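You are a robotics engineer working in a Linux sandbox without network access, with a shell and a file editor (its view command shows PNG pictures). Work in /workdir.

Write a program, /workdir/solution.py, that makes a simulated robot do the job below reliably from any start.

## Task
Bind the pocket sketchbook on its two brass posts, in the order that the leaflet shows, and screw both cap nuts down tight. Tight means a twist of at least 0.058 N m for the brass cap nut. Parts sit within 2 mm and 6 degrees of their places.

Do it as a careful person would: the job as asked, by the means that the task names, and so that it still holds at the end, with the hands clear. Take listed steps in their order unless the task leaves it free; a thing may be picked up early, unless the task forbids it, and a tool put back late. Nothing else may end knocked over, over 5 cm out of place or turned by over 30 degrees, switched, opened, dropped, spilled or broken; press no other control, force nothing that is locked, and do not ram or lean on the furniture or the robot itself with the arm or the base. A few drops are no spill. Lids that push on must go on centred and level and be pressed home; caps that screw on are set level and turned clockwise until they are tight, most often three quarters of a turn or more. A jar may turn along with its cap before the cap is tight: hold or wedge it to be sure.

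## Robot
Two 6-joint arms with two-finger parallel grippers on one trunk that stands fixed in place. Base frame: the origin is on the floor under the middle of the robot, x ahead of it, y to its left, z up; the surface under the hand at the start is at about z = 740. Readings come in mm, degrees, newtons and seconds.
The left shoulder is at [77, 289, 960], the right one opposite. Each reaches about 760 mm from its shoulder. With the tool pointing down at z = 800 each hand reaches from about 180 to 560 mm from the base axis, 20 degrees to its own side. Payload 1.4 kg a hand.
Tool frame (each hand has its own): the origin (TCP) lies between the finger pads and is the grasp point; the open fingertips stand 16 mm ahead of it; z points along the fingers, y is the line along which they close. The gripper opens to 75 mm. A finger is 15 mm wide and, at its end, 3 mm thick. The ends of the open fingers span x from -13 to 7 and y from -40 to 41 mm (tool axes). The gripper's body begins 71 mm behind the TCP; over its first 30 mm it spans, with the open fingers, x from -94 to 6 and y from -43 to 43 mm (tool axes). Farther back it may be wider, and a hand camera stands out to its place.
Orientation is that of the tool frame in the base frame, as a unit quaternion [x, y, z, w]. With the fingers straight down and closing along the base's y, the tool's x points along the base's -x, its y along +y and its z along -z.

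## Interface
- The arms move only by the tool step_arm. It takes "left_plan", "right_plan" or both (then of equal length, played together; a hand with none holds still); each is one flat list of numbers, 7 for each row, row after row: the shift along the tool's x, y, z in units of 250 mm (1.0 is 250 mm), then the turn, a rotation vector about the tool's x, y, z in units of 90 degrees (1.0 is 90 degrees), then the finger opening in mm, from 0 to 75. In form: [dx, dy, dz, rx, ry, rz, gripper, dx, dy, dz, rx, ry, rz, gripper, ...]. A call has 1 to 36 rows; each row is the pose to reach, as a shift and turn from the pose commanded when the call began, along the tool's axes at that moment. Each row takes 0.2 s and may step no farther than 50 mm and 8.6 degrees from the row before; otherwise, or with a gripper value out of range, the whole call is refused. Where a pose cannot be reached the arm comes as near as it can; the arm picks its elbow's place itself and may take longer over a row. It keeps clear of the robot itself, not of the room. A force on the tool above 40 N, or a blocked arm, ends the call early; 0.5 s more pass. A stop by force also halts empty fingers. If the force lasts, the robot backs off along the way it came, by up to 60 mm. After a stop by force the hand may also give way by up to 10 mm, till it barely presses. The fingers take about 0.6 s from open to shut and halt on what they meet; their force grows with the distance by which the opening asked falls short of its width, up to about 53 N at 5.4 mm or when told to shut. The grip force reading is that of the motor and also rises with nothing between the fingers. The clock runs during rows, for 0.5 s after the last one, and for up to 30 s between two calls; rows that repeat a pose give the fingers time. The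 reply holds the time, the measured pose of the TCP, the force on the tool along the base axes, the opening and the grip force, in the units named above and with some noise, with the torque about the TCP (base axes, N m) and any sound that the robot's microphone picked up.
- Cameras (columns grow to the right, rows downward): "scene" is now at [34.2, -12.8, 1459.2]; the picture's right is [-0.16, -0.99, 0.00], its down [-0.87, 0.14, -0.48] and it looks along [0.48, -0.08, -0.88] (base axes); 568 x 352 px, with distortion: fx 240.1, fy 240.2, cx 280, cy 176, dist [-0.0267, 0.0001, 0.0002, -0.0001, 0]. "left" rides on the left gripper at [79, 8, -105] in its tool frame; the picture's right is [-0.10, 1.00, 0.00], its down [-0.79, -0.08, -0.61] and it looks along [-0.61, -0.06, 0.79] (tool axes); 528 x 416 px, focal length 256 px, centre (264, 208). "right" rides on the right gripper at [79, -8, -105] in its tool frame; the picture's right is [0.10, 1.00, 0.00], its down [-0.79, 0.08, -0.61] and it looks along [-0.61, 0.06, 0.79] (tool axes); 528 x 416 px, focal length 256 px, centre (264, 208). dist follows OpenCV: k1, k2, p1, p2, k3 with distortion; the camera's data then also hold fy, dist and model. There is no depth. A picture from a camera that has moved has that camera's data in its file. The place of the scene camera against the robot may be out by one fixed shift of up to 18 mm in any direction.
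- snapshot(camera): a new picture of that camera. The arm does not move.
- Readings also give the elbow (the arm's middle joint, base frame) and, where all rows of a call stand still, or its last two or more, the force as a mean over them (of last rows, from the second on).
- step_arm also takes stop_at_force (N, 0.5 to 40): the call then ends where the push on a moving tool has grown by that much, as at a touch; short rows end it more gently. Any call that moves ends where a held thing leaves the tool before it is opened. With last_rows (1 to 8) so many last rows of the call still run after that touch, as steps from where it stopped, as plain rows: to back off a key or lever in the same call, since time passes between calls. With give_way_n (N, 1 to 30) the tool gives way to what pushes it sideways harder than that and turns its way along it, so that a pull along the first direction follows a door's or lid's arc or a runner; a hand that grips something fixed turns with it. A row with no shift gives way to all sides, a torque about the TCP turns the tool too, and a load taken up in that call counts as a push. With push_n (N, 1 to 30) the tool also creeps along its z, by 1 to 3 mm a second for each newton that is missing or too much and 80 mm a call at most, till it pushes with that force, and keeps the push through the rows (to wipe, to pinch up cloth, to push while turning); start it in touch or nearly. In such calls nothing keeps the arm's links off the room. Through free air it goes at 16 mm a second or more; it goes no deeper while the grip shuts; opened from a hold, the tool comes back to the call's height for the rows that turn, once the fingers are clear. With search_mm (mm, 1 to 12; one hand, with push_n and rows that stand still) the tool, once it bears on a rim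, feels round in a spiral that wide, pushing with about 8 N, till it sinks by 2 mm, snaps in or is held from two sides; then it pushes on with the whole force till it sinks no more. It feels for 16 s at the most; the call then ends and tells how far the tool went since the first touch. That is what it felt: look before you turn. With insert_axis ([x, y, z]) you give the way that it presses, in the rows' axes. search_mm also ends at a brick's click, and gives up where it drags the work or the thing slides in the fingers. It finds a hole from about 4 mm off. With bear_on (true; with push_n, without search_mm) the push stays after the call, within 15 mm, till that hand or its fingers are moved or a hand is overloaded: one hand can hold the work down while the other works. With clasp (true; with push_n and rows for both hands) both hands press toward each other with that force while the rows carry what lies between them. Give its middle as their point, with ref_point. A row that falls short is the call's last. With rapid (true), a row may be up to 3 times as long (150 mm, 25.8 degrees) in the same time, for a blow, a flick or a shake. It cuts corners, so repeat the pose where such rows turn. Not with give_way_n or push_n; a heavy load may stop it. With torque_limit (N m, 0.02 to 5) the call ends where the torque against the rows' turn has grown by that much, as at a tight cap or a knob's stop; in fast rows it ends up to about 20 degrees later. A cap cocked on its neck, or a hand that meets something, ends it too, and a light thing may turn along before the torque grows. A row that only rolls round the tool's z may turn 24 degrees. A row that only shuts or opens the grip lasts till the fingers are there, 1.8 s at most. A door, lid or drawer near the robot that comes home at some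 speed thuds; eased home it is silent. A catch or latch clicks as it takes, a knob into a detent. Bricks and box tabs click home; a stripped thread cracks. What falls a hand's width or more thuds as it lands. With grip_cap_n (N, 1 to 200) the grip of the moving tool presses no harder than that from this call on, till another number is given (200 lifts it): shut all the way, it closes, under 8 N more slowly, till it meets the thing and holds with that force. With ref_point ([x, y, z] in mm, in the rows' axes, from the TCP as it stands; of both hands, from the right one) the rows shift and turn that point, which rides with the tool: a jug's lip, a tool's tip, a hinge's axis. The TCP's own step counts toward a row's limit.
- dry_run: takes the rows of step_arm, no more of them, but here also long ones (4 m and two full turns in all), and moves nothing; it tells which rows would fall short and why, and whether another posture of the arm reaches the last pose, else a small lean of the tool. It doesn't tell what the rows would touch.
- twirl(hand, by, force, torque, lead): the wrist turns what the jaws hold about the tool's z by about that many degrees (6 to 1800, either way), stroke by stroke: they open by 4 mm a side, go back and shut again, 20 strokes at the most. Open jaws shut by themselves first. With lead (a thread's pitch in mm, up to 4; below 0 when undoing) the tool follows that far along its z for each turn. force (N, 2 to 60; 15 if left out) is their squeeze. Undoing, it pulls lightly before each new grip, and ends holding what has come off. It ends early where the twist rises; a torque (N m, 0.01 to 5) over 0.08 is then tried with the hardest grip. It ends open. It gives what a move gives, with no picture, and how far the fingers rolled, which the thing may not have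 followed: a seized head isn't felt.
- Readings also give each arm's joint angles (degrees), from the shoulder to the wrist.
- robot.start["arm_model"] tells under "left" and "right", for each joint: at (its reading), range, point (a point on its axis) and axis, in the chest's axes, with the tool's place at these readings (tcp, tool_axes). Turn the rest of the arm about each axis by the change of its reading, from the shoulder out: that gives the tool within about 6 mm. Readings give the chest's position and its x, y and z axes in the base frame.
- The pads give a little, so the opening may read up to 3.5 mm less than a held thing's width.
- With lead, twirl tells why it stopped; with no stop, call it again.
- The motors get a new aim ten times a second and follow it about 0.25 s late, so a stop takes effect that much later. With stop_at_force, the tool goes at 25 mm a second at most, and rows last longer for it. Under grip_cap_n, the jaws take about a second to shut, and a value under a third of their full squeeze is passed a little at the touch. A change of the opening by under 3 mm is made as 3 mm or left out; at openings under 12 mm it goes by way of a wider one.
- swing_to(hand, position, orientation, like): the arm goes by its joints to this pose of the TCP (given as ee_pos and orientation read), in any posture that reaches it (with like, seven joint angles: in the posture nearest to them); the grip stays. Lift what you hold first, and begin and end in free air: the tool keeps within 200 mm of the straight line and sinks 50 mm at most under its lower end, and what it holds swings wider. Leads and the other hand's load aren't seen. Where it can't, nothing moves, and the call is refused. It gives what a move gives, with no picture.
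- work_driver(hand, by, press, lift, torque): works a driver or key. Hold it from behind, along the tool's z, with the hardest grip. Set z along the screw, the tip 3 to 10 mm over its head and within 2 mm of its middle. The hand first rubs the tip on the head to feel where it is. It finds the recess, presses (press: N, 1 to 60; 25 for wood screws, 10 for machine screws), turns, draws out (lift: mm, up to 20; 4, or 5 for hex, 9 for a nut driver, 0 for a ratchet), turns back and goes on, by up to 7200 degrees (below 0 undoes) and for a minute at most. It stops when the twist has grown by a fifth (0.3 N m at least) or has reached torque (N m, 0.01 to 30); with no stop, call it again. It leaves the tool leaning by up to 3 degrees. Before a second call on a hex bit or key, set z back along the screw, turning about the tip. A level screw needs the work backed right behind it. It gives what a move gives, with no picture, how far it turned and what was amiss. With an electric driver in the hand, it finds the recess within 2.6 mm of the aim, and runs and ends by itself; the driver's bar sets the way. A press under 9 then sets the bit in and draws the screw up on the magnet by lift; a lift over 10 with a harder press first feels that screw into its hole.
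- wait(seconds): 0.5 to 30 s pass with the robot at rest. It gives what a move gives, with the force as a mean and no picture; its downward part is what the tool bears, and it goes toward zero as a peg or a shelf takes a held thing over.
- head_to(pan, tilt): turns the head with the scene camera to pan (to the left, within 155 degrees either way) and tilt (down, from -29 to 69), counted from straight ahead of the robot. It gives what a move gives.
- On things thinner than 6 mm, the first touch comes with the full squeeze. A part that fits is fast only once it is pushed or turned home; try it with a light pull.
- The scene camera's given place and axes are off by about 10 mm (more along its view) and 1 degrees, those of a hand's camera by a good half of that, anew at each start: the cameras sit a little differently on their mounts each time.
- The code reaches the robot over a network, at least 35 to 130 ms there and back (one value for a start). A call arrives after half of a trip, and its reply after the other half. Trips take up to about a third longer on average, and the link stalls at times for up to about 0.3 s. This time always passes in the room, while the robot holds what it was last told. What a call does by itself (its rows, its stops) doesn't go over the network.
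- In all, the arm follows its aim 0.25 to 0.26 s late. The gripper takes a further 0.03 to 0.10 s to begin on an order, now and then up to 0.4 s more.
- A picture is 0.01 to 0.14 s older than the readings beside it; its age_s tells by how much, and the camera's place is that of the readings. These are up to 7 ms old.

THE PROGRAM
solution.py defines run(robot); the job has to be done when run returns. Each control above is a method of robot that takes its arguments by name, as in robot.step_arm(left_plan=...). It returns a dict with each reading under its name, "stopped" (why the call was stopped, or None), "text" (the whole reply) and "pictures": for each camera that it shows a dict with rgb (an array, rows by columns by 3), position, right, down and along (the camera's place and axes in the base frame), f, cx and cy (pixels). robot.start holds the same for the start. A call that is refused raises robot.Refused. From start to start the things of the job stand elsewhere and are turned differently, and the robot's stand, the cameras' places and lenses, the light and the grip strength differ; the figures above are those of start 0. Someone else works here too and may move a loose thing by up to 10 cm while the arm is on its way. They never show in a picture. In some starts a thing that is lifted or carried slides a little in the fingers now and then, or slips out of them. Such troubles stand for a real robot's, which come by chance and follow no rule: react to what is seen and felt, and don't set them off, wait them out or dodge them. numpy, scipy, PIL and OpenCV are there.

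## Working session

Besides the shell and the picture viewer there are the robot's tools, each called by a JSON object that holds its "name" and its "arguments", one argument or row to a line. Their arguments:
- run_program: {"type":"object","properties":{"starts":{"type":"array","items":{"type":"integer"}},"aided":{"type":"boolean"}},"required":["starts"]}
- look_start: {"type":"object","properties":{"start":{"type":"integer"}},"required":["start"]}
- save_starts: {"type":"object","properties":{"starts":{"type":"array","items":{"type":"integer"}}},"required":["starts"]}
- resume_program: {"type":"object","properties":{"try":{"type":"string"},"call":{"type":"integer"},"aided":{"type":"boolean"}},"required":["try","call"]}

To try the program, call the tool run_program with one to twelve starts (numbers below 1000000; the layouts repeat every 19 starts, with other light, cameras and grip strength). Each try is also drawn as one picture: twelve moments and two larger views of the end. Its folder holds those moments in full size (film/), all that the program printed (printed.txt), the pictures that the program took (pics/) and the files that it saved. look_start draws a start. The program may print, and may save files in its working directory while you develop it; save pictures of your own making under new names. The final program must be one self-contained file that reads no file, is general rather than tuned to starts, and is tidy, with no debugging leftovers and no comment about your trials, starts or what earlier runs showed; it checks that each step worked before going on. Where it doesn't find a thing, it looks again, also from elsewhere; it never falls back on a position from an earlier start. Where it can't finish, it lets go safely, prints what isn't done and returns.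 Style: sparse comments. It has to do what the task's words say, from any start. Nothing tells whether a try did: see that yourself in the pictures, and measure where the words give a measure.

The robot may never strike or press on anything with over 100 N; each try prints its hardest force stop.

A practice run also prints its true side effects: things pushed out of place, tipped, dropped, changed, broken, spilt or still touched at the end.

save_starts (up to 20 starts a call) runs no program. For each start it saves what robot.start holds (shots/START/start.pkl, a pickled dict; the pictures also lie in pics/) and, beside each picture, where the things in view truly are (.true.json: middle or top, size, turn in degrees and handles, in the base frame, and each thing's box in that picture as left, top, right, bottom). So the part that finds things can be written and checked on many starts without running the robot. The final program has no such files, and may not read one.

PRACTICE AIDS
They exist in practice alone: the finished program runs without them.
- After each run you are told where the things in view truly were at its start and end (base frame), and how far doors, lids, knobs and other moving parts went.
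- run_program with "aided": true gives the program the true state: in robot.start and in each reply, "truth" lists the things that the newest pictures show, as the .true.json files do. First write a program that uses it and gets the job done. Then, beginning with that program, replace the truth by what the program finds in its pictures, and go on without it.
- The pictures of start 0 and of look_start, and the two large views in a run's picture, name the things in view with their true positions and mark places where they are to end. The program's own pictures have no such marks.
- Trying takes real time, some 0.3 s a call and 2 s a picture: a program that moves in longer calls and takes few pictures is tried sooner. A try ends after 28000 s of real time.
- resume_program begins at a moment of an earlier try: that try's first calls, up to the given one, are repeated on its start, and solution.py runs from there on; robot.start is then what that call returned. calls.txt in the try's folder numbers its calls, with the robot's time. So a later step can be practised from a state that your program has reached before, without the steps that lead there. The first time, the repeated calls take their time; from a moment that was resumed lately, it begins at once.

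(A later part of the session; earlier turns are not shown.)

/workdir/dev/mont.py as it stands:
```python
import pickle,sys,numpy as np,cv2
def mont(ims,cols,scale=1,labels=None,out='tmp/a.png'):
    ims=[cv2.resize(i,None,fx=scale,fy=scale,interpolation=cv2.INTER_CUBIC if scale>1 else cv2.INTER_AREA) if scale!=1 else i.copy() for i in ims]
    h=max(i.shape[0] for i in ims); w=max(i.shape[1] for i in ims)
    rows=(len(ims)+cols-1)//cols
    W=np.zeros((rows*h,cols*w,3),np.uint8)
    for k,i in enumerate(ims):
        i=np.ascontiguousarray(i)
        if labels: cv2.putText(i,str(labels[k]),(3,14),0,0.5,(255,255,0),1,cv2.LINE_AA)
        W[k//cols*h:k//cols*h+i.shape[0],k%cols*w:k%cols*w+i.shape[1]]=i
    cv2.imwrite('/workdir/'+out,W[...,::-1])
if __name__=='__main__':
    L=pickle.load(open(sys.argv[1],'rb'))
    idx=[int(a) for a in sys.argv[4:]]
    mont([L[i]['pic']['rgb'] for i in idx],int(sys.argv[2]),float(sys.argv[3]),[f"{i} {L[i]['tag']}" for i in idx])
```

{"name": "run_program", "arguments": {
  "starts": [0,1,3,4,5,6,7,8,9,10,12,13],
  "aided": true
}}

```text
start 0: the program ran to its end; ended at 857 s after 433 calls; force stops 0; side effects: none; picture: runs/034_start0/film.png
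truly, at the start (base frame, mm): sketchbook back middle [506.0, -27.0, 762.0], turned 121.0 degrees; black page block middle [481.0, -415.0, 759.0], turned 0.0 degrees; orange divider middle [495.0, 270.0, 756.0], turned 2.0 degrees; kraft page block middle [487.0, 354.0, 759.0], turned 2.0 degrees; pink divider middle [486.0, -330.0, 756.0], turned 0.0 degrees; white page block middle [484.0, -245.0, 759.0], turned 180.0 degrees; painted cover middle [494.0, 185.0, 757.0], turned 2.0 degrees; brass cap nut middle [300.0, 167.0, 748.0], turned -88.0 degrees; brass cap nut middle [372.0, -216.0, 752.0], turned -91.0 degrees; cover board middle [461.0, 269.0, 747.0], turned -88.0 degrees; pages board middle [452.0, -330.0, 747.0], turned -90.0 degrees
truly, at the end (base frame, mm): sketchbook back middle [346.0, -70.0, 762.0], turned -99.0 degrees; black page block middle [346.0, -68.0, 748.0], turned -99.0 degrees; orange divider middle [345.0, -74.0, 753.0], turned -99.0 degrees; kraft page block middle [346.0, -69.0, 759.0], turned -99.0 degrees; pink divider middle [345.0, -75.0, 764.0], turned -99.0 degrees; white page block middle [346.0, -69.0, 769.0], turned -99.0 degrees; painted cover middle [346.0, -70.0, 775.0], turned -99.0 degrees; brass cap nut middle [374.0, -5.0, 788.0], turned -8.0 degrees; brass cap nut middle [340.0, 1.0, 788.0], turned 52.0 degrees; pages board middle [452.0, -331.0, 747.0], turned -90.0 degrees; cover board middle [461.0, 269.0, 747.0], turned -88.0 degrees
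The sketchbook is bound.

start 1: the program ran to its end; ended at 854 s after 423 calls; force stops 0; side effects: none; picture: runs/034_start1/film.png
truly, at the start (base frame, mm): sketchbook back middle [520.0, -113.0, 762.0], turned 154.0 degrees; black page block middle [481.0, -465.0, 759.0], turned 0.0 degrees; orange divider middle [498.0, 201.0, 756.0], turned 5.0 degrees; kraft page block middle [485.0, 285.0, 759.0], turned 5.0 degrees; pink divider middle [486.0, -380.0, 756.0], turned 0.0 degrees; white page block middle [484.0, -295.0, 759.0], turned 180.0 degrees; painted cover middle [502.0, 116.0, 757.0], turned 5.0 degrees; brass cap nut middle [296.0, 160.0, 746.0], turned -167.0 degrees; brass cap nut middle [403.0, -242.0, 746.0], turned -95.0 degrees; pages board middle [452.0, -380.0, 747.0], turned -90.0 degrees; cover board middle [464.0, 198.0, 747.0], turned -85.0 degrees
truly, at the end (base frame, mm): sketchbook back middle [343.0, -68.0, 762.0], turned -98.0 degrees; black page block middle [343.0, -67.0, 748.0], turned -98.0 degrees; orange divider middle [343.0, -72.0, 753.0], turned -98.0 degrees; kraft page block middle [344.0, -67.0, 759.0], turned -98.0 degrees; pink divider middle [343.0, -72.0, 764.0], turned -98.0 degrees; white page block middle [344.0, -67.0, 769.0], turned -97.0 degrees; painted cover middle [344.0, -68.0, 775.0], turned -98.0 degrees; brass cap nut middle [369.0, -2.0, 788.0], turned -177.0 degrees; brass cap nut middle [336.0, 3.0, 788.0], turned -12.0 degrees; pages board middle [452.0, -380.0, 747.0], turned -90.0 degrees; cover board middle [464.0, 198.0, 747.0], turned -85.0 degrees
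The sketchbook is bound.

start 3: the program ran to its end; ended at 744 s after 387 calls; force stops 0; side effects: none; picture: runs/034_start3/film.png
truly, at the start (base frame, mm): sketchbook back middle [354.0, 16.0, 762.0], turned -97.0 degrees; black page block middle [381.0, -415.0, 759.0], turned 0.0 degrees; orange divider middle [410.0, 274.0, 756.0], turned -3.0 degrees; kraft page block middle [409.0, 359.0, 759.0], turned -3.0 degrees; pink divider middle [386.0, -330.0, 756.0], turned 0.0 degrees; white page block middle [384.0, -245.0, 759.0], turned 180.0 degrees; painted cover middle [401.0, 189.0, 757.0], turned -3.0 degrees; brass cap nut middle [225.0, 163.0, 752.0], turned 101.0 degrees; brass cap nut middle [245.0, -250.0, 752.0], turned -121.0 degrees; pages board middle [352.0, -330.0, 747.0], turned -90.0 degrees; cover board middle [376.0, 275.0, 747.0], turned -93.0 degrees; binding leaflet middle [681.0, 42.0, 873.0], turned -86.0 degrees
truly, at the end (base frame, mm): sketchbook back middle [342.0, -59.0, 762.0], turned -100.0 degrees; black page block middle [343.0, -57.0, 748.0], turned -100.0 degrees; orange divider middle [342.0, -63.0, 753.0], turned -100.0 degrees; kraft page block middle [342.0, -57.0, 759.0], turned -100.0 degrees; pink divider middle [342.0, -63.0, 764.0], turned -100.0 degrees; white page block middle [342.0, -57.0, 769.0], turned -100.0 degrees; painted cover middle [343.0, -59.0, 775.0], turned -100.0 degrees; brass cap nut middle [371.0, 6.0, 788.0], turned 116.0 degrees; brass cap nut middle [337.0, 12.0, 788.0], turned -21.0 degrees; pages board middle [352.0, -330.0, 747.0], turned -90.0 degrees; cover board middle [377.0, 276.0, 747.0], turned -93.0 degrees
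The sketchbook is bound.

start 4: the program ran to its end; ended at 801 s after 419 calls; force stops 0; side effects: none; picture: runs/034_start4/film.png
truly, at the start (base frame, mm): sketchbook back middle [476.0, 36.0, 762.0], turned 174.0 degrees; black page block middle [431.0, -365.0, 759.0], turned 0.0 degrees; orange divider middle [452.0, 285.0, 756.0], turned 8.0 degrees; kraft page block middle [435.0, 368.0, 759.0], turned 8.0 degrees; pink divider middle [436.0, -280.0, 756.0], turned 0.0 degrees; white page block middle [434.0, -195.0, 759.0], turned -180.0 degrees; painted cover middle [459.0, 200.0, 757.0], turned 8.0 degrees; brass cap nut middle [311.0, 159.0, 752.0], turned -22.0 degrees; brass cap nut middle [318.0, -376.0, 752.0], turned -60.0 degrees; cover board middle [418.0, 280.0, 747.0], turned -82.0 degrees; pages board middle [402.0, -280.0, 747.0], turned -90.0 degrees
truly, at the end (base frame, mm): sketchbook back middle [330.0, -29.0, 762.0], turned -111.0 degrees; black page block middle [330.0, -28.0, 748.0], turned -111.0 degrees; orange divider middle [328.0, -33.0, 753.0], turned -111.0 degrees; kraft page block middle [331.0, -28.0, 759.0], turned -111.0 degrees; pink divider middle [328.0, -33.0, 764.0], turned -111.0 degrees; white page block middle [330.0, -28.0, 769.0], turned -111.0 degrees; painted cover middle [329.0, -29.0, 775.0], turned -111.0 degrees; brass cap nut middle [370.0, 29.0, 788.0], turned -39.0 degrees; brass cap nut middle [338.0, 41.0, 788.0], turned 109.0 degrees; pages board middle [402.0, -280.0, 747.0], turned -90.0 degrees; cover board middle [418.0, 280.0, 747.0], turned -82.0 degrees
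The sketchbook is bound.

start 5: the program ran to its end; ended at 1284 s after 643 calls; force stops 0; side effects: none; picture: runs/034_start5/film.png
truly, at the start (base frame, mm): sketchbook back middle [430.0, 43.0, 762.0], turned 55.0 degrees; black page block middle [381.0, -365.0, 759.0], turned 0.0 degrees; orange divider middle [398.0, 320.0, 756.0], turned 2.0 degrees; kraft page block middle [389.0, 404.0, 759.0], turned 2.0 degrees; pink divider middle [386.0, -280.0, 756.0], turned 0.0 degrees; white page block middle [384.0, -195.0, 759.0], turned 180.0 degrees; painted cover middle [397.0, 234.0, 757.0], turned 2.0 degrees; brass cap nut middle [292.0, 366.0, 752.0], turned 4.0 degrees; brass cap nut middle [271.0, -242.0, 752.0], turned 124.0 degrees; cover board middle [364.0, 318.0, 747.0], turned -88.0 degrees; pages board middle [352.0, -280.0, 747.0], turned -90.0 degrees; binding leaflet middle [674.0, 63.0, 873.0], turned -84.0 degrees
truly, at the end (base frame, mm): sketchbook back middle [347.0, 66.0, 762.0], turned 100.0 degrees; black page block middle [348.0, 64.0, 748.0], turned 100.0 degrees; orange divider middle [346.0, 69.0, 753.0], turned 100.0 degrees; kraft page block middle [348.0, 64.0, 759.0], turned 100.0 degrees; pink divider middle [347.0, 69.0, 764.0], turned 99.0 degrees; white page block middle [347.0, 64.0, 769.0], turned 99.0 degrees; painted cover middle [347.0, 65.0, 775.0], turned 99.0 degrees; brass cap nut middle [342.0, -5.0, 788.0], turned 146.0 degrees; brass cap nut middle [376.0, 0.0, 788.0], turned 65.0 degrees; cover board middle [364.0, 318.0, 747.0], turned -88.0 degrees; pages board middle [352.0, -280.0, 747.0], turned -90.0 degrees
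Taking a new look, as the book is not where it was.
Taking a new look, as the book is not where it was.
Taking a new look, as the book is not where it was.
The sketchbook is bound.

start 6: the program ran to its end; ended at 1069 s after 544 calls; force stops 0; side effects: none; picture: runs/034_start6/film.png
truly, at the start (base frame, mm): sketchbook back middle [530.0, 15.0, 762.0], turned -122.0 degrees; black page block middle [531.0, -365.0, 759.0], turned 0.0 degrees; orange divider middle [511.0, 292.0, 756.0], turned 0.0 degrees; kraft page block middle [506.0, 377.0, 759.0], turned 0.0 degrees; pink divider middle [536.0, -280.0, 756.0], turned 0.0 degrees; white page block middle [534.0, -195.0, 759.0], turned -180.0 degrees; painted cover middle [506.0, 207.0, 757.0], turned 0.0 degrees; brass cap nut middle [397.0, 342.0, 752.0], turned 98.0 degrees; brass cap nut middle [414.0, -149.0, 749.0], turned 148.0 degrees; cover board middle [477.0, 292.0, 747.0], turned -90.0 degrees; pages board middle [502.0, -280.0, 747.0], turned -90.0 degrees
truly, at the end (base frame, mm): sketchbook back middle [373.0, 43.0, 762.0], turned 91.0 degrees; black page block middle [374.0, 41.0, 748.0], turned 91.0 degrees; orange divider middle [374.0, 46.0, 753.0], turned 91.0 degrees; kraft page block middle [374.0, 41.0, 759.0], turned 91.0 degrees; pink divider middle [373.0, 47.0, 764.0], turned 92.0 degrees; white page block middle [374.0, 41.0, 769.0], turned 92.0 degrees; painted cover middle [374.0, 43.0, 775.0], turned 92.0 degrees; brass cap nut middle [358.0, -27.0, 788.0], turned -118.0 degrees; brass cap nut middle [392.0, -26.0, 788.0], turned 39.0 degrees; cover board middle [477.0, 292.0, 747.0], turned -90.0 degrees; pages board middle [503.0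, -281.0, 747.0], turned -90.0 degrees
Taking a new look, as the right arm was stopped: stopped in row 5 (right hand): the held thing left the tool; the commanded pose is now the measured one.
Taking a new look, as the right arm was stopped: stopped in row 7 (right hand): the held thing left the tool; the commanded pose is now the measured one.
The sketchbook is bound.

start 7: the program ran to its end; ended at 815 s after 407 calls; force stops 0; side effects: none; picture: runs/034_start7/film.png
truly, at the start (base frame, mm): sketchbook back middle [484.0, 18.0, 762.0], turned -40.0 degrees; black page block middle [431.0, -365.0, 759.0], turned 0.0 degrees; orange divider middle [425.0, 306.0, 756.0], turned -5.0 degrees; kraft page block middle [427.0, 391.0, 759.0], turned -5.0 degrees; pink divider middle [436.0, -280.0, 756.0], turned 0.0 degrees; white page block middle [434.0, -195.0, 759.0], turned 180.0 degrees; painted cover middle [414.0, 222.0, 757.0], turned -5.0 degrees; brass cap nut middle [310.0, 209.0, 752.0], turned -125.0 degrees; brass cap nut middle [296.0, -283.0, 752.0], turned 34.0 degrees; cover board middle [391.0, 309.0, 747.0], turned -95.0 degrees; pages board middle [402.0, -280.0, 747.0], turned -90.0 degrees
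truly, at the end (base frame, mm): sketchbook back middle [302.0, 42.0, 762.0], turned 108.0 degrees; black page block middle [303.0, 40.0, 748.0], turned 108.0 degrees; orange divider middle [300.0, 45.0, 753.0], turned 108.0 degrees; kraft page block middle [303.0, 40.0, 759.0], turned 109.0 degrees; pink divider middle [301.0, 46.0, 764.0], turned 109.0 degrees; white page block middle [303.0, 41.0, 769.0], turned 109.0 degrees; painted cover middle [302.0, 42.0, 775.0], turned 109.0 degrees; brass cap nut middle [307.0, -29.0, 788.0], turned 56.0 degrees; brass cap nut middle [340.0, -18.0, 788.0], turned 25.0 degrees; cover board middle [391.0, 309.0, 747.0], turned -95.0 degrees; pages board middle [402.0, -280.0, 747.0], turned -90.0 degrees
The sketchbook is bound.

start 8: the program ran to its end; ended at 1334 s after 730 calls; force stops 1, the hardest at 40 N; side effects: none; picture: runs/034_start8/film.png
truly, at the start (base frame, mm): sketchbook back middle [524.0, 37.0, 762.0], turned 24.0 degrees; black page block middle [531.0, -365.0, 759.0], turned 0.0 degrees; orange divider middle [521.0, 306.0, 756.0], turned -2.0 degrees; kraft page block middle [519.0, 391.0, 759.0], turned -2.0 degrees; pink divider middle [536.0, -280.0, 756.0], turned 0.0 degrees; white page block middle [534.0, -195.0, 759.0], turned 180.0 degrees; painted cover middle [514.0, 221.0, 757.0], turned -2.0 degrees; brass cap nut middle [408.0, 250.0, 752.0], turned -15.0 degrees; brass cap nut middle [534.0, -474.0, 746.0], turned 126.0 degrees; cover board middle [487.0, 307.0, 747.0], turned -92.0 degrees; pages board middle [502.0, -280.0, 747.0], turned -90.0 degrees
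truly, at the end (base frame, mm): sketchbook back middle [398.0, -17.0, 762.0], turned -89.0 degrees; black page block middle [398.0, -15.0, 748.0], turned -89.0 degrees; orange divider middle [398.0, -21.0, 753.0], turned -89.0 degrees; kraft page block middle [398.0, -15.0, 759.0], turned -89.0 degrees; pink divider middle [397.0, -21.0, 764.0], turned -89.0 degrees; white page block middle [398.0, -16.0, 769.0], turned -89.0 degrees; painted cover middle [398.0, -17.0, 775.0], turned -89.0 degrees; brass cap nut middle [413.0, 53.0, 788.0], turned -29.0 degrees; brass cap nut middle [379.0, 52.0, 788.0], turned 14.0 degrees; cover board middle [487.0, 307.0, 747.0], turned -92.0 degrees; pages board middle [502.0, -280.0, 747.0], turned -90.0 degrees
Taking a new look, as the fingers do not get round the nut.
Taking a new look, as the fingers do not get round the nut.
Taking a new look, as the fingers do not get round the nut.
Taking a new look, as the fingers do not get round the nut.
Taking a new look, as the fingers do not get round the nut.
Not done: 1 of the 2 nuts not tight.

start 9: the program ran to its end; ended at 837 s after 447 calls; force stops 0; side effects: none; picture: runs/034_start9/film.png
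truly, at the start (base frame, mm): sketchbook back middle [469.0, 50.0, 762.0], turned 15.0 degrees; black page block middle [431.0, -315.0, 759.0], turned 0.0 degrees; orange divider middle [445.0, 365.0, 756.0], turned -2.0 degrees; kraft page block middle [443.0, 450.0, 759.0], turned -2.0 degrees; pink divider middle [436.0, -230.0, 756.0], turned 0.0 degrees; white page block middle [434.0, -145.0, 759.0], turned 180.0 degrees; painted cover middle [438.0, 280.0, 757.0], turned -2.0 degrees; brass cap nut middle [281.0, 200.0, 746.0], turned -50.0 degrees; brass cap nut middle [305.0, -387.0, 746.0], turned 127.0 degrees; pages board middle [402.0, -230.0, 747.0], turned -90.0 degrees; cover board middle [411.0, 366.0, 747.0], turned -92.0 degrees
truly, at the end (base frame, mm): sketchbook back middle [327.0, 74.0, 762.0], turned 98.0 degrees; black page block middle [326.0, 73.0, 748.0], turned 98.0 degrees; orange divider middle [326.0, 77.0, 753.0], turned 98.0 degrees; kraft page block middle [327.0, 72.0, 759.0], turned 98.0 degrees; pink divider middle [326.0, 77.0, 764.0], turned 98.0 degrees; white page block middle [326.0, 72.0, 769.0], turned 98.0 degrees; painted cover middle [327.0, 73.0, 775.0], turned 98.0 degrees; brass cap nut middle [320.0, 3.0, 788.0], turned 141.0 degrees; brass cap nut middle [354.0, 8.0, 788.0], turned 157.0 degrees; cover board middle [411.0, 366.0, 747.0], turned -92.0 degrees; pages board middle [402.0, -230.0, 747.0], turned -90.0 degrees
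The sketchbook is bound.

start 10: the program ran to its end; ended at 1309 s after 715 calls; force stops 0; side effects: none; picture: runs/034_start10/film.png
truly, at the start (base frame, mm): sketchbook back middle [366.0, 22.0, 762.0], turned -31.0 degrees; black page block middle [381.0, -365.0, 759.0], turned 0.0 degrees; orange divider middle [417.0, 282.0, 756.0], turned -2.0 degrees; kraft page block middle [415.0, 367.0, 759.0], turned -2.0 degrees; pink divider middle [386.0, -280.0, 756.0], turned 0.0 degrees; white page block middle [384.0, -195.0, 759.0], turned 180.0 degrees; painted cover middle [409.0, 197.0, 757.0], turned -2.0 degrees; brass cap nut middle [225.0, 266.0, 749.0], turned 144.0 degrees; brass cap nut middle [256.0, -357.0, 752.0], turned -33.0 degrees; cover board middle [383.0, 283.0, 747.0], turned -92.0 degrees; pages board middle [352.0, -280.0, 747.0], turned -90.0 degrees; binding leaflet middle [682.0, 26.0, 873.0], turned -98.0 degrees
truly, at the end (base frame, mm): sketchbook back middle [411.0, 7.0, 762.0], turned 8.0 degrees; black page block middle [409.0, 6.0, 748.0], turned 8.0 degrees; orange divider middle [415.0, 6.0, 753.0], turned 7.0 degrees; kraft page block middle [409.0, 6.0, 759.0], turned 7.0 degrees; pink divider middle [415.0, 7.0, 764.0], turned 8.0 degrees; white page block middle [410.0, 5.0, 769.0], turned 7.0 degrees; painted cover middle [411.0, 6.0, 775.0], turned 7.0 degrees; brass cap nut middle [225.0, 266.0, 749.0], turned 144.0 degrees; brass cap nut middle [345.0, -20.0, 788.0], turned 63.0 degrees; pages board middle [352.0, -280.0, 747.0], turned -90.0 degrees; cover board middle [383.0, 283.0, 747.0], turned -92.0 degrees
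Taking a new look, as the left arm does not reach its goal.
Taking a new look, as the left arm does not reach its goal.
Taking a new look, as the left arm does not reach its goal.
Taking a new look, as the left arm does not reach its goal.
Taking a new look, as the left arm does not reach its goal.
Taking a new look, as the left arm does not reach its goal.
Taking a new look, as the left arm does not reach its goal.
Taking a new look, as the left arm does not reach its goal.
Taking a new look, as the left arm does not reach its goal.
Taking a new look, as the left arm does not reach its goal.
Taking a new look, as the left arm does not reach its goal.
Taking a new look, as the left arm does not reach its goal.
Taking a new look, as the left arm does not reach its goal.
Taking a new look, as the left arm does not reach its goal.
Not done: 2 of the 2 nuts not tight.

start 12: the program ran to its end; ended at 922 s after 473 calls; force stops 0; side effects: none; picture: runs/034_start12/film.png
truly, at the start (base frame, mm): sketchbook back middle [565.0, -42.0, 762.0], turned 144.0 degrees; black page block middle [581.0, -415.0, 759.0], turned 0.0 degrees; orange divider middle [563.0, 255.0, 756.0], turned -2.0 degrees; kraft page block middle [562.0, 340.0, 759.0], turned -2.0 degrees; pink divider middle [586.0, -330.0, 756.0], turned 0.0 degrees; white page block middle [584.0, -245.0, 759.0], turned 180.0 degrees; painted cover middle [556.0, 170.0, 757.0], turned -2.0 degrees; brass cap nut middle [396.0, 213.0, 752.0], turned 97.0 degrees; brass cap nut middle [522.0, -176.0, 746.0], turned 169.0 degrees; pages board middle [552.0, -330.0, 747.0], turned -90.0 degrees; cover board middle [529.0, 257.0, 747.0], turned -92.0 degrees
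truly, at the end (base frame, mm): sketchbook back middle [397.0, -1.0, 762.0], turned -86.0 degrees; black page block middle [397.0, 0.0, 748.0], turned -87.0 degrees; orange divider middle [397.0, -5.0, 753.0], turned -87.0 degrees; kraft page block middle [397.0, 1.0, 759.0], turned -86.0 degrees; pink divider middle [397.0, -5.0, 764.0], turned -86.0 degrees; white page block middle [396.0, 1.0, 769.0], turned -86.0 degrees; painted cover middle [397.0, -1.0, 775.0], turned -87.0 degrees; brass cap nut middle [410.0, 69.0, 788.0], turned 80.0 degrees; brass cap nut middle [376.0, 67.0, 788.0], turned -134.0 degrees; cover board middle [530.0, 257.0, 747.0], turned -92.0 degrees; pages board middle [552.0, -330.0, 747.0], turned -90.0 degrees
Taking a new look, as the right arm was stopped: stopped in row 8 (right hand): the held thing left the tool; the commanded pose is now the measured one.
The sketchbook is bound.

start 13: the program ran to its end; ended at 1335 s after 594 calls; force stops 0; side effects: none; picture: runs/034_start13/film.png
truly, at the start (base frame, mm): sketchbook back middle [455.0, -66.0, 762.0], turned 16.0 degrees; black page block middle [531.0, -365.0, 759.0], turned 0.0 degrees; orange divider middle [532.0, 301.0, 756.0], turned 12.0 degrees; kraft page block middle [509.0, 383.0, 759.0], turned 12.0 degrees; pink divider middle [536.0, -280.0, 756.0], turned 0.0 degrees; white page block middle [534.0, -195.0, 759.0], turned 180.0 degrees; painted cover middle [545.0, 217.0, 757.0], turned 12.0 degrees; brass cap nut middle [406.0, 164.0, 752.0], turned -98.0 degrees; brass cap nut middle [571.0, -438.0, 746.0], turned -101.0 degrees; pages board middle [502.0, -280.0, 747.0], turned -90.0 degrees; cover board middle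 [499.0, 294.0, 747.0], turned -78.0 degrees
truly, at the end (base frame, mm): sketchbook back middle [431.0, -80.0, 762.0], turned 1.0 degrees; black page block middle [429.0, -81.0, 748.0], turned 0.0 degrees; orange divider middle [532.0, 301.0, 756.0], turned 12.0 degrees; kraft page block middle [509.0, 383.0, 759.0], turned 12.0 degrees; pink divider middle [536.0, -280.0, 756.0], turned 0.0 degrees; white page block middle [534.0, -195.0, 759.0], turned -180.0 degrees; painted cover middle [545.0, 217.0, 757.0], turned 12.0 degrees; brass cap nut middle [406.0, 164.0, 752.0], turned -98.0 degrees; brass cap nut middle [571.0, -438.0, 746.0], turned -101.0 degrees; pages board middle [502.0, -280.0, 747.0], turned -90.0 degrees; cover board middle [499.0, 294.0, 747.0], turned -78.0 degrees
Taking a new look, as the book is not where it was.
Taking a new look, as the book is not where it was.
Taking a new look, as the book is not where it was.
Taking a new look, as the book is not where it was.
Taking a new look, as the book is not where it was.
Taking a new look, as the book is not where it was.
Taking a new look, as the book is not where it was.
Taking a new look, as the book is not where it was.
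Not done: the black page block is not on the posts; the orange divider is not on the posts; the kraft page block is not on the posts; the pink divider is not on the posts; the white page block is not on the posts; the painted cover is not on the posts; 2 of the 2 nuts not tight.
```

```bash
cd /workdir
cat dev/lg.sh; grep -n "TROUBLE\|CKPT" runs/034_start13/log.txt | head -30; sed -n 1,120p runs/034_start13/log.txt | cut -c1-220
```

```text
#!/bin/bash
# lg.sh run from to : log lines of pictures from..to
awk -v a=$2 -v b=$3 '{n=substr($1,2)+0} n>=a && n<=b' /workdir/runs/$1/log.txt | grep -vE "${4:-  level}" | sed 's/  */ /g' | cut -c1-170
28:p19 c43 CKPT 43 t 100.5 01:33:16
39:p24 c63 CKPT 63 t 135.6 01:33:48
59:p34 c94 CKPT 94 t 191.5 01:34:49
67:p38 c108 TROUBLE the book is not where it was
83:p57 c156 CKPT 156 t 336.3 01:37:32
91:p61 c169 TROUBLE the book is not where it was
107:p80 c219 CKPT 219 t 480.3 01:40:03
117:p84 c234 TROUBLE the book is not where it was
133:p103 c282 CKPT 282 t 622.5 01:42:28
143:p107 c297 TROUBLE the book is not where it was
159:p126 c345 CKPT 345 t 762.1 01:44:56
169:p130 c359 TROUBLE the book is not where it was
185:p149 c407 CKPT 407 t 901.7 01:47:22
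194:p153 c419 TROUBLE the book is not where it was
210:p172 c467 CKPT 467 t 1042.6 01:49:36
220:p176 c481 TROUBLE the book is not where it was
236:p195 c530 CKPT 530 t 1182.7 01:51:34
246:p199 c545 TROUBLE the book is not where it was
262:p218 c593 CKPT 593 t 1330.2 01:53:39
p0 c4 calibrate left 0.97 [ 2.31 -3.21 -1.14  0.08 -0.7  -0.5 ]
p1 c5   level left [ 1.41 -0.52] 7.83 had [0. 0. 0.]
p2 c7   level left [ 0.92 -1.89] -1.15 had [ 1.08 -0.47  5.98]
p3 c9   level left [-0.17 -1.16] -2.45 had [ 0.35 -2.08  5.82]
p4 c11   level left [-0.48  0.08] 1.34 had [ 0.3  -2.68  2.65]
p5 c14 calibrate right 0.97 [ 1.48  0.67 -8.73 -0.29 -0.08 -0.02]
p6 c15   level right [-3.17  3.78] -2.58 had [0. 0. 0.]
p6 c15 skew right [  3.66 -26.05  -0.  ]
p7 c17   level right [-0.54  0.99] -1.06 had [-2.83  3.04 -6.77]
p8 c19   level right [1.08 1.09] -1.98 had [-0.29  4.71 -7.54]
p9 c21   level right [ 0.72 -0.69] -5.73 had [ 0.52  5.39 -3.41]
p9 c21   found back [454. -64. 747.] 0.94
p9 c21   found pink divider [ 537. -304.  760.] 0.91
p9 c21   found white page block [ 537. -219.  765.] 0.91
p9 c21   found orange divider [523. 295. 759.] 0.89
p9 c21   found kraft page block [498. 376. 765.] 0.81
p9 c21   found black page block [ 532. -385.  766.] 0.64
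p9 c21   found painted cover [542. 211. 758.] 0.89
p9 c21 nuts 1.04@405,158 0.24@582,-461 0.14@460,316 0.10@236,355 0.09@301,-103 0.08@284,-372
p19 c43   found back [461. -75. 745.] 1.46
p19 c43   found black page block [ 535. -398.  763.] 1.31
p19 c43   found white page block [ 539. -203.  764.] 1.42
p19 c43   found pink divider [ 536. -313.  757.] 1.44
p19 c43   found orange divider [525. 296. 760.] 1.42
p19 c43   found painted cover [538. 215. 759.] 1.41
p19 c43   found kraft page block [509. 380. 762.] 1.35
p19 c43 nuts 1.87@405,160 0.75@579,-471 0.16@312,-109 0.15@464,255 0.12@249,-18 0.11@354,-324
p19 c43 CKPT 43 t 100.5 01:33:16
p19 c43 relocate back 0.42 right 50.0 [ 0. -6.  0.] to [347.05   3.02 744.  ] 10.0
p20 c46 see back 1.0 0.83 [-1.22  2.91 -4.    0.57 -1.02  0.46]
p20 c46   level right [-0.84  0.81] 3.25 had [-1.81  4.39 -5.75]
p21 c48 see back 0.98 0.93 [-0.54  0.53 -1.4   0.25 -0.43 -0.  ]
p21 c48   level right [-0.36  0.34] 1.04 had [-2.41  4.97 -3.39]
p21 c48 down [ 0.66 -0.79 -1.04  0.28 -0.02  0.24] [-0.9, -0.2, 2.4]
p21 c48 width 55.0 33.0
p22 c55 held 0.97 [ 0.45 -0.15 -0.97 -0.22 -0.13 -0.13]
p24 c63 see back 1.0 0.81 [-0.09  0.37  1.23  0.43 -0.23  0.22]
p24 c63   level right [-0.47  0.15] -1.41 had [-3.38  4.54 -2.67]
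p24 c63 CKPT 63 t 135.6 01:33:48
p25 c66 see black page block 0.93 0.89 [ 1.8  -0.66  0.34 -1.38 -0.2   0.04]
p25 c66   level right [1.37 0.22] -0.41 had [ 1.38  5.49 -6.33]
p26 c68 see black page block 0.95 0.77 [ 0.    1.76 -1.03 -0.59 -0.01  0.19]
p26 c68   level right [0.59 0.02] 1.01 had [ 2.13  5.68 -6.5 ]
p26 c68 down [-0.68 -0.18  1.08  0.08 -0.14  0.03] [-2.6, 0.5, -0.8]
p26 c68 width 53.0 33.1
p27 c73 held 0.96 [ 0.45  0.26  0.   -0.04 -0.05 -0.12]
p28 c78 book 0.94 1.0 0.84 1 [ 0.79 -0.96  0.54  0.06 -0.31 -0.19]
p28 c78   level right [-0.11  0.3 ] -0.75 had [-3.75  4.51 -6.48]
p29 c80 book 0.94 0.96 0.93 1 [ 0.31 -0.5   0.14  0.09  0.14 -0.17]
p29 c80   level right [-0.06 -0.15] -0.03 had [-3.77  4.67 -6.33]
p30 c82 track 0.99 76 [-0.2   0.95  0.29 -0.13] E [ 0.43 -1.06 -0.17 -0.35 -0.11  0.18] [1.2, 0.7, 0.5]
p31 c84 track 0.99 79 [-0.   -0.01 -0.06  0.02] E [ 1.35  0.3   3.07 -0.18 -0.39 -0.19] [0.6, 0.8, 0.8]
p32 c86 track 1.0 77 [ 0.05  0.07 -0.35  0.01] E [-0.14 -0.02  2.69 -0.34 -0.03  0.09] [-1.1, -0.4, -0.3]
p33 c88 track 0.97 65 [ 0.02 -0.1  -0.06  0.27] E [-0.38 -0.73 -7.85 -0.52  0.11 -0.28] [-1.2, -1.3, 0.1]
p33 c88 sway black page block -13.0 [ 0.99 -0.1   4.08] [0.9, 0.9, 3.2]
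p33 c88 sway black page block -13.0 [ 0.39 -0.8  -2.13] [0.1, -0.3, 0.5]
p33 c88 release 4.92 -33.08 [-0.3   0.1  -1.71] [0.3, 1.3, 1.5]
p34 c94 see black page block 0.9 0.85 [-1.68  8.94  0.7   0.39 -0.08 -2.7 ]
p34 c94 CKPT 94 t 191.5 01:34:49
p35 c98 see black page block 0.82 0.24 [-1.79  5.69  2.55 -2.04 -0.18 -1.28]
p36 c100 see black page block 0.79 0.29 [ 0.57  0.56 -0.71 -0.06  0.1  -0.11]
p36 c100 down [-0.39  2.21  1.3  -0.39  0.09 -0.15] [-0.8, 0.7, 1.5]
p36 c100 width 55.0 33.0
p37 c105 held 0.89 [ 6.25  3.08  0.06  1.6   0.6  -1.19]
p38 c108 book 0.26 0.31 0.19 5 [12.93  7.36  8.7   3.01  1.42  3.01]
p38 c108 book 0.43 0.53 0.29 5 [17.94 10.82 24.09 -3.13 -0.38  0.82]
p38 c108 TROUBLE the book is not where it was
p38 c108 find_book < lower < thread < stack_next < next_step < work
p47 c134   found black page block [426. -76. 753.] 1.44
p47 c134   found pink divider [ 535. -302.  759.] 1.37
p47 c134   found white page block [ 536. -218.  764.] 1.36
p47 c134   found kraft page block [508. 378. 763.] 1.17
p47 c134   found orange divider [523. 295. 760.] 1.35
p47 c134   found painted cover [545. 218. 758.] 1.28
p47 c134 nuts 0.63@406,157 0.50@404,162 0.22@576,-458 0.16@284,120 0.16@402,170 0.11@459,315
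p57 c156   found black page block [433. -89. 751.] 1.46
p57 c156   found pink divider [ 534. -312.  757.] 1.44
p57 c156   found white page block [ 538. -212.  763.] 1.42
p57 c156   found orange divider [526. 296. 759.] 1.42
p57 c156   found painted cover [545. 216. 757.] 1.38
p57 c156   found kraft page block [508. 380. 766.] 1.34
p57 c156 nuts 0.87@406,160 0.64@574,-468 0.59@408,168 0.40@407,154 0.25@412,150 0.25@407,157
p57 c156 CKPT 156 t 336.3 01:37:32
p58 c158 see black page block 0.94 0.82 [-4.06 15.2   9.79 -0.16  1.25 -0.75]
p59 c160 see black page block 0.91 0.81 [ 2.65  1.02 -0.99 -0.16 -0.28  0.08]
p59 c160 down [-0.1   1.02  0.42 -0.25  0.19 -0.17] [-2.4, 2.8, 0.1]
p59 c160 width 55.0 32.8
p60 c166 held 0.89 [ 0.66  0.24  0.41  0.38 -0.17 -0.71]
p61 c169 book 0.15 0.15 0.16 5 [ 8.89  3.65 17.9   0.27 -0.43  1.45]
p61 c169 book 0.42 0.42 0.42 5 [20.5   7.86 23.76  0.37  0.19 -4.28]
p61 c169 TROUBLE the book is not where it was
p61 c169 find_book < lower < thread < stack_next < next_step < work
p70 c197   found black page block [432. -86. 748.] 1.44
p70 c197   found pink divider [ 536. -303.  757.] 1.36
p70 c197   found white page block [ 536. -218.  764.] 1.36
p70 c197   found kraft page block [508. 378. 764.] 1.16
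p70 c197   found orange divider [520. 295. 762.] 1.36
p70 c197   found painted cover [546. 218. 758.] 1.28
p70 c197 nuts 0.82@406,157 0.26@407,155 0.21@575,-459 0.17@402,170 0.13@459,315 0.10@241,359
p80 c219   found black page block [433. -91. 751.] 1.46
p80 c219   found pink divider [ 534. -312.  757.] 1.43
p80 c219   found white page block [ 538. -212.  763.] 1.42
p80 c219   found painted cover [546. 216. 757.] 1.37
p80 c219   found orange divider [525. 297. 760.] 1.42
p80 c219   found kraft page block [509. 381. 763.] 1.32
p80 c219 nuts 1.06@405,160 0.65@573,-467 0.59@409,168 0.26@411,150 0.26@407,155 0.26@408,159
p80 c219 CKPT 219 t 480.3 01:40:03
p81 c221 see black page block 0.9 0.69 [-2.02  2.88  2.18  0.35 -0.2   0.55]
p81 c221   level right [-0.35  0.19] -2.23 had [-2.67  5.03 -6.58]
p82 c224 see black page block 0.91 0.7 [ 0.66 -1.    1.59  0.15 -0.07 -0.29]
p82 c224   level right [-0.15  0.06] -1.62 had [-2.8   5.16 -7.14]
p82 c224 down [-0.83 -0.14  1.57  0.26 -0.58  0.03] [-1.2, -0.5, 0.7]
p82 c224 width 55.0 33.0
p83 c229 held 0.95 [ 0.68  0.48  0.54 -0.12  0.   -0.84]
p84 c234 book 0.23 0.18 0.3 5 [ 9.69  2.76 22.   -1.28  1.15  8.01]
p84 c234 book 0.34 0.44 0.2 5 [22.2   7.14 14.1  -1.08  0.03  1.62]
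p84 c234 TROUBLE the book is not where it was
p84 c234 find_book < lower < thread < stack_next < next_step < work
p93 c260   found black page block [428. -67. 753.] 1.45
p93 c260   found pink divider [ 535. -303.  757.] 1.37
```

```bash
cd /workdir; python3 dev/rec.py 034_start13 2 1.5 33 34 35 36
```

```text
(no output)
```

View /workdir/tmp/a.png

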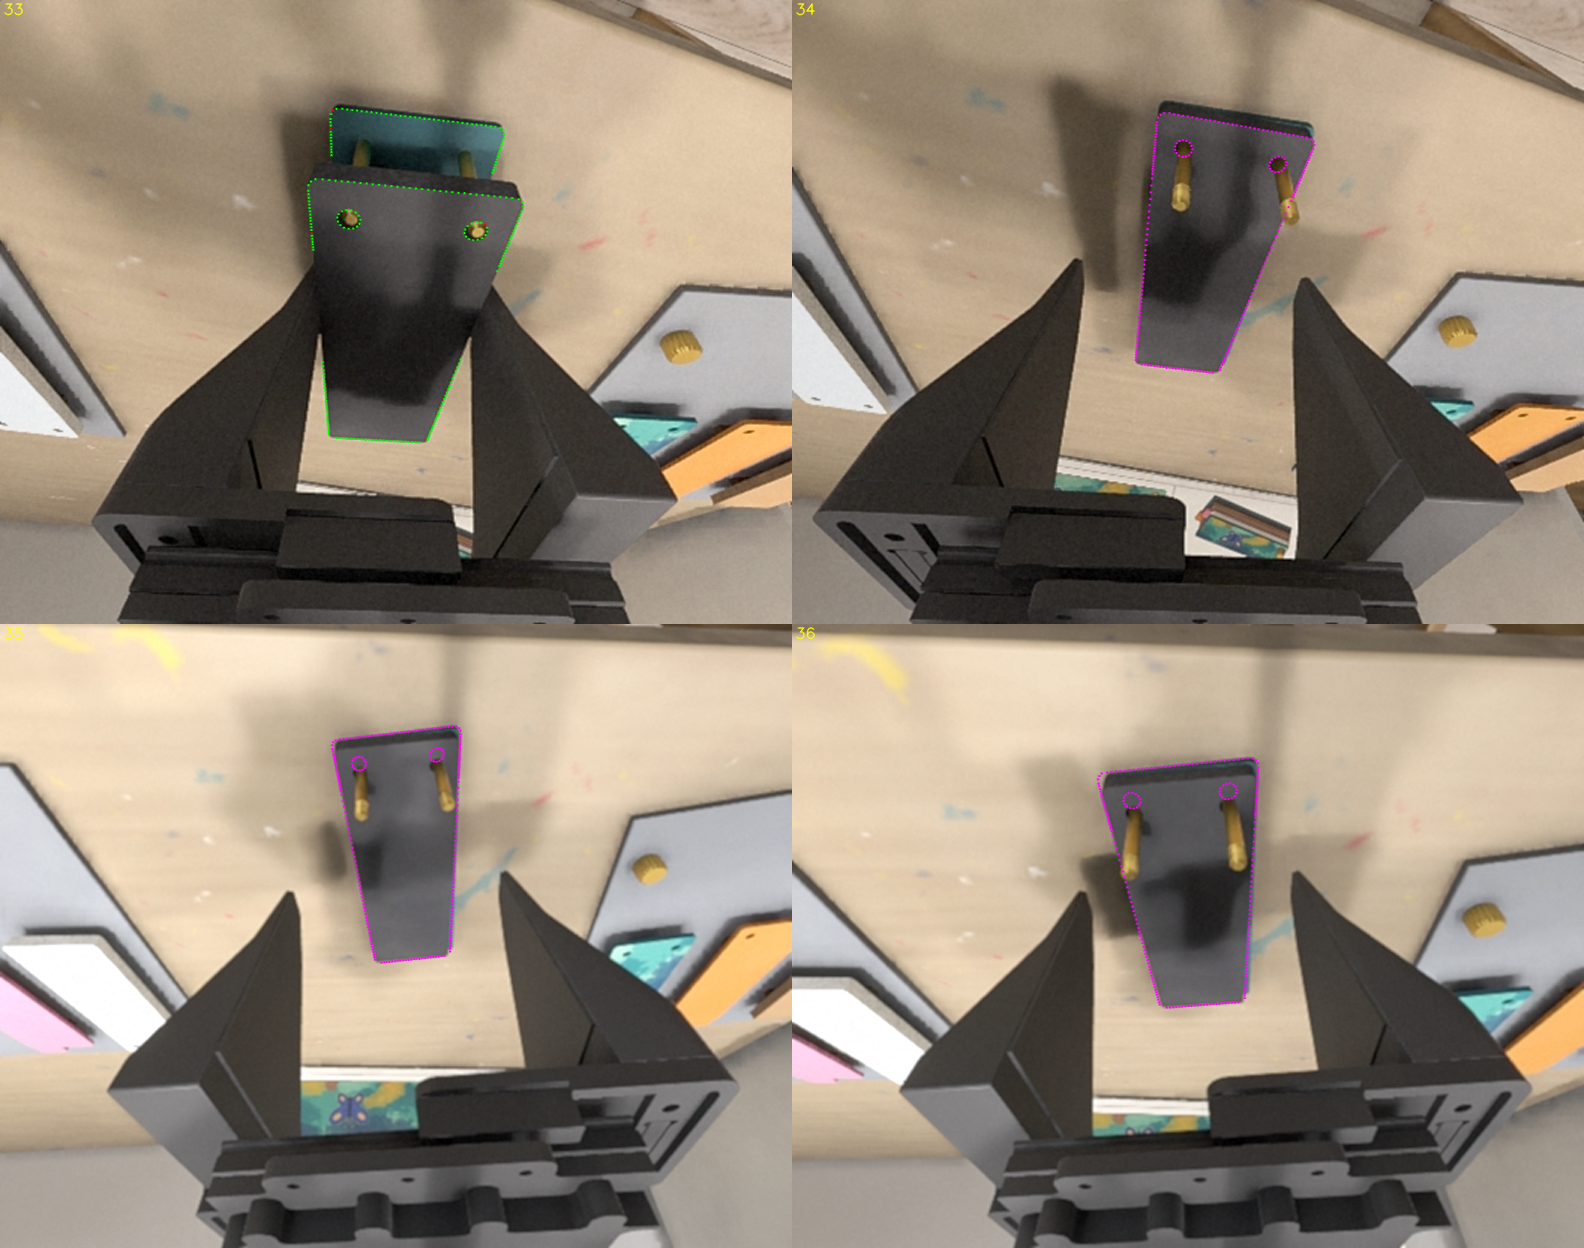

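```bash
cd /workdir; for s in 5 8 10; do echo == $s; grep -n -A1 "TROUBLE" runs/034_start$s/log.txt | grep -v '^--' | cut -c1-150| head -12; done
```

```text
== 5
58:p28 c81 TROUBLE the book is not where it was
59-p28 c81 find_book < lower < thread < stack_next < next_step < work
85:p51 c140 TROUBLE the book is not where it was
86-p51 c140 find_book < lower < thread < stack_next < next_step < work
115:p75 c202 TROUBLE the book is not where it was
116-p75 c202 find_book < lower < thread < stack_next < next_step < work
== 8
381:p175 c514 TROUBLE the fingers do not get round the nut
382-p175 c514 straddle < screw_down < tighten < next_step < work
418:p194 c564 TROUBLE the fingers do not get round the nut
419-p194 c564 straddle < screw_down < tighten < next_step < work
447:p211 c611 TROUBLE the fingers do not get round the nut
448-p211 c611 straddle < screw_down < tighten < next_step < work
476:p228 c659 TROUBLE the fingers do not get round the nut
477-p228 c659 straddle < screw_down < tighten < next_step < work
505:p245 c705 TROUBLE the fingers do not get round the nut
506-p245 c705 straddle < screw_down < tighten < next_step < work
== 10
186:p92 c270 TROUBLE the left arm does not reach its goal
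187-p92 c270 go < travel < inspect < cap_next < next_step < work
196:p102 c299 TROUBLE the left arm does not reach its goal
197-p102 c299 go < travel < inspect < cap_next < next_step < work
252:p130 c380 TROUBLE the left arm does not reach its goal
253-p130 c380 go < travel < inspect < cap_next < next_step < work
262:p140 c409 TROUBLE the left arm does not reach its goal
263-p140 c409 go < travel < inspect < cap_next < next_step < work
272:p150 c439 TROUBLE the left arm does not reach its goal
273-p150 c439 go < travel < inspect < cap_next < next_step < work
282:p160 c469 TROUBLE the left arm does not reach its goal
283-p160 c469 go < travel < inspect < cap_next < next_step < work
```

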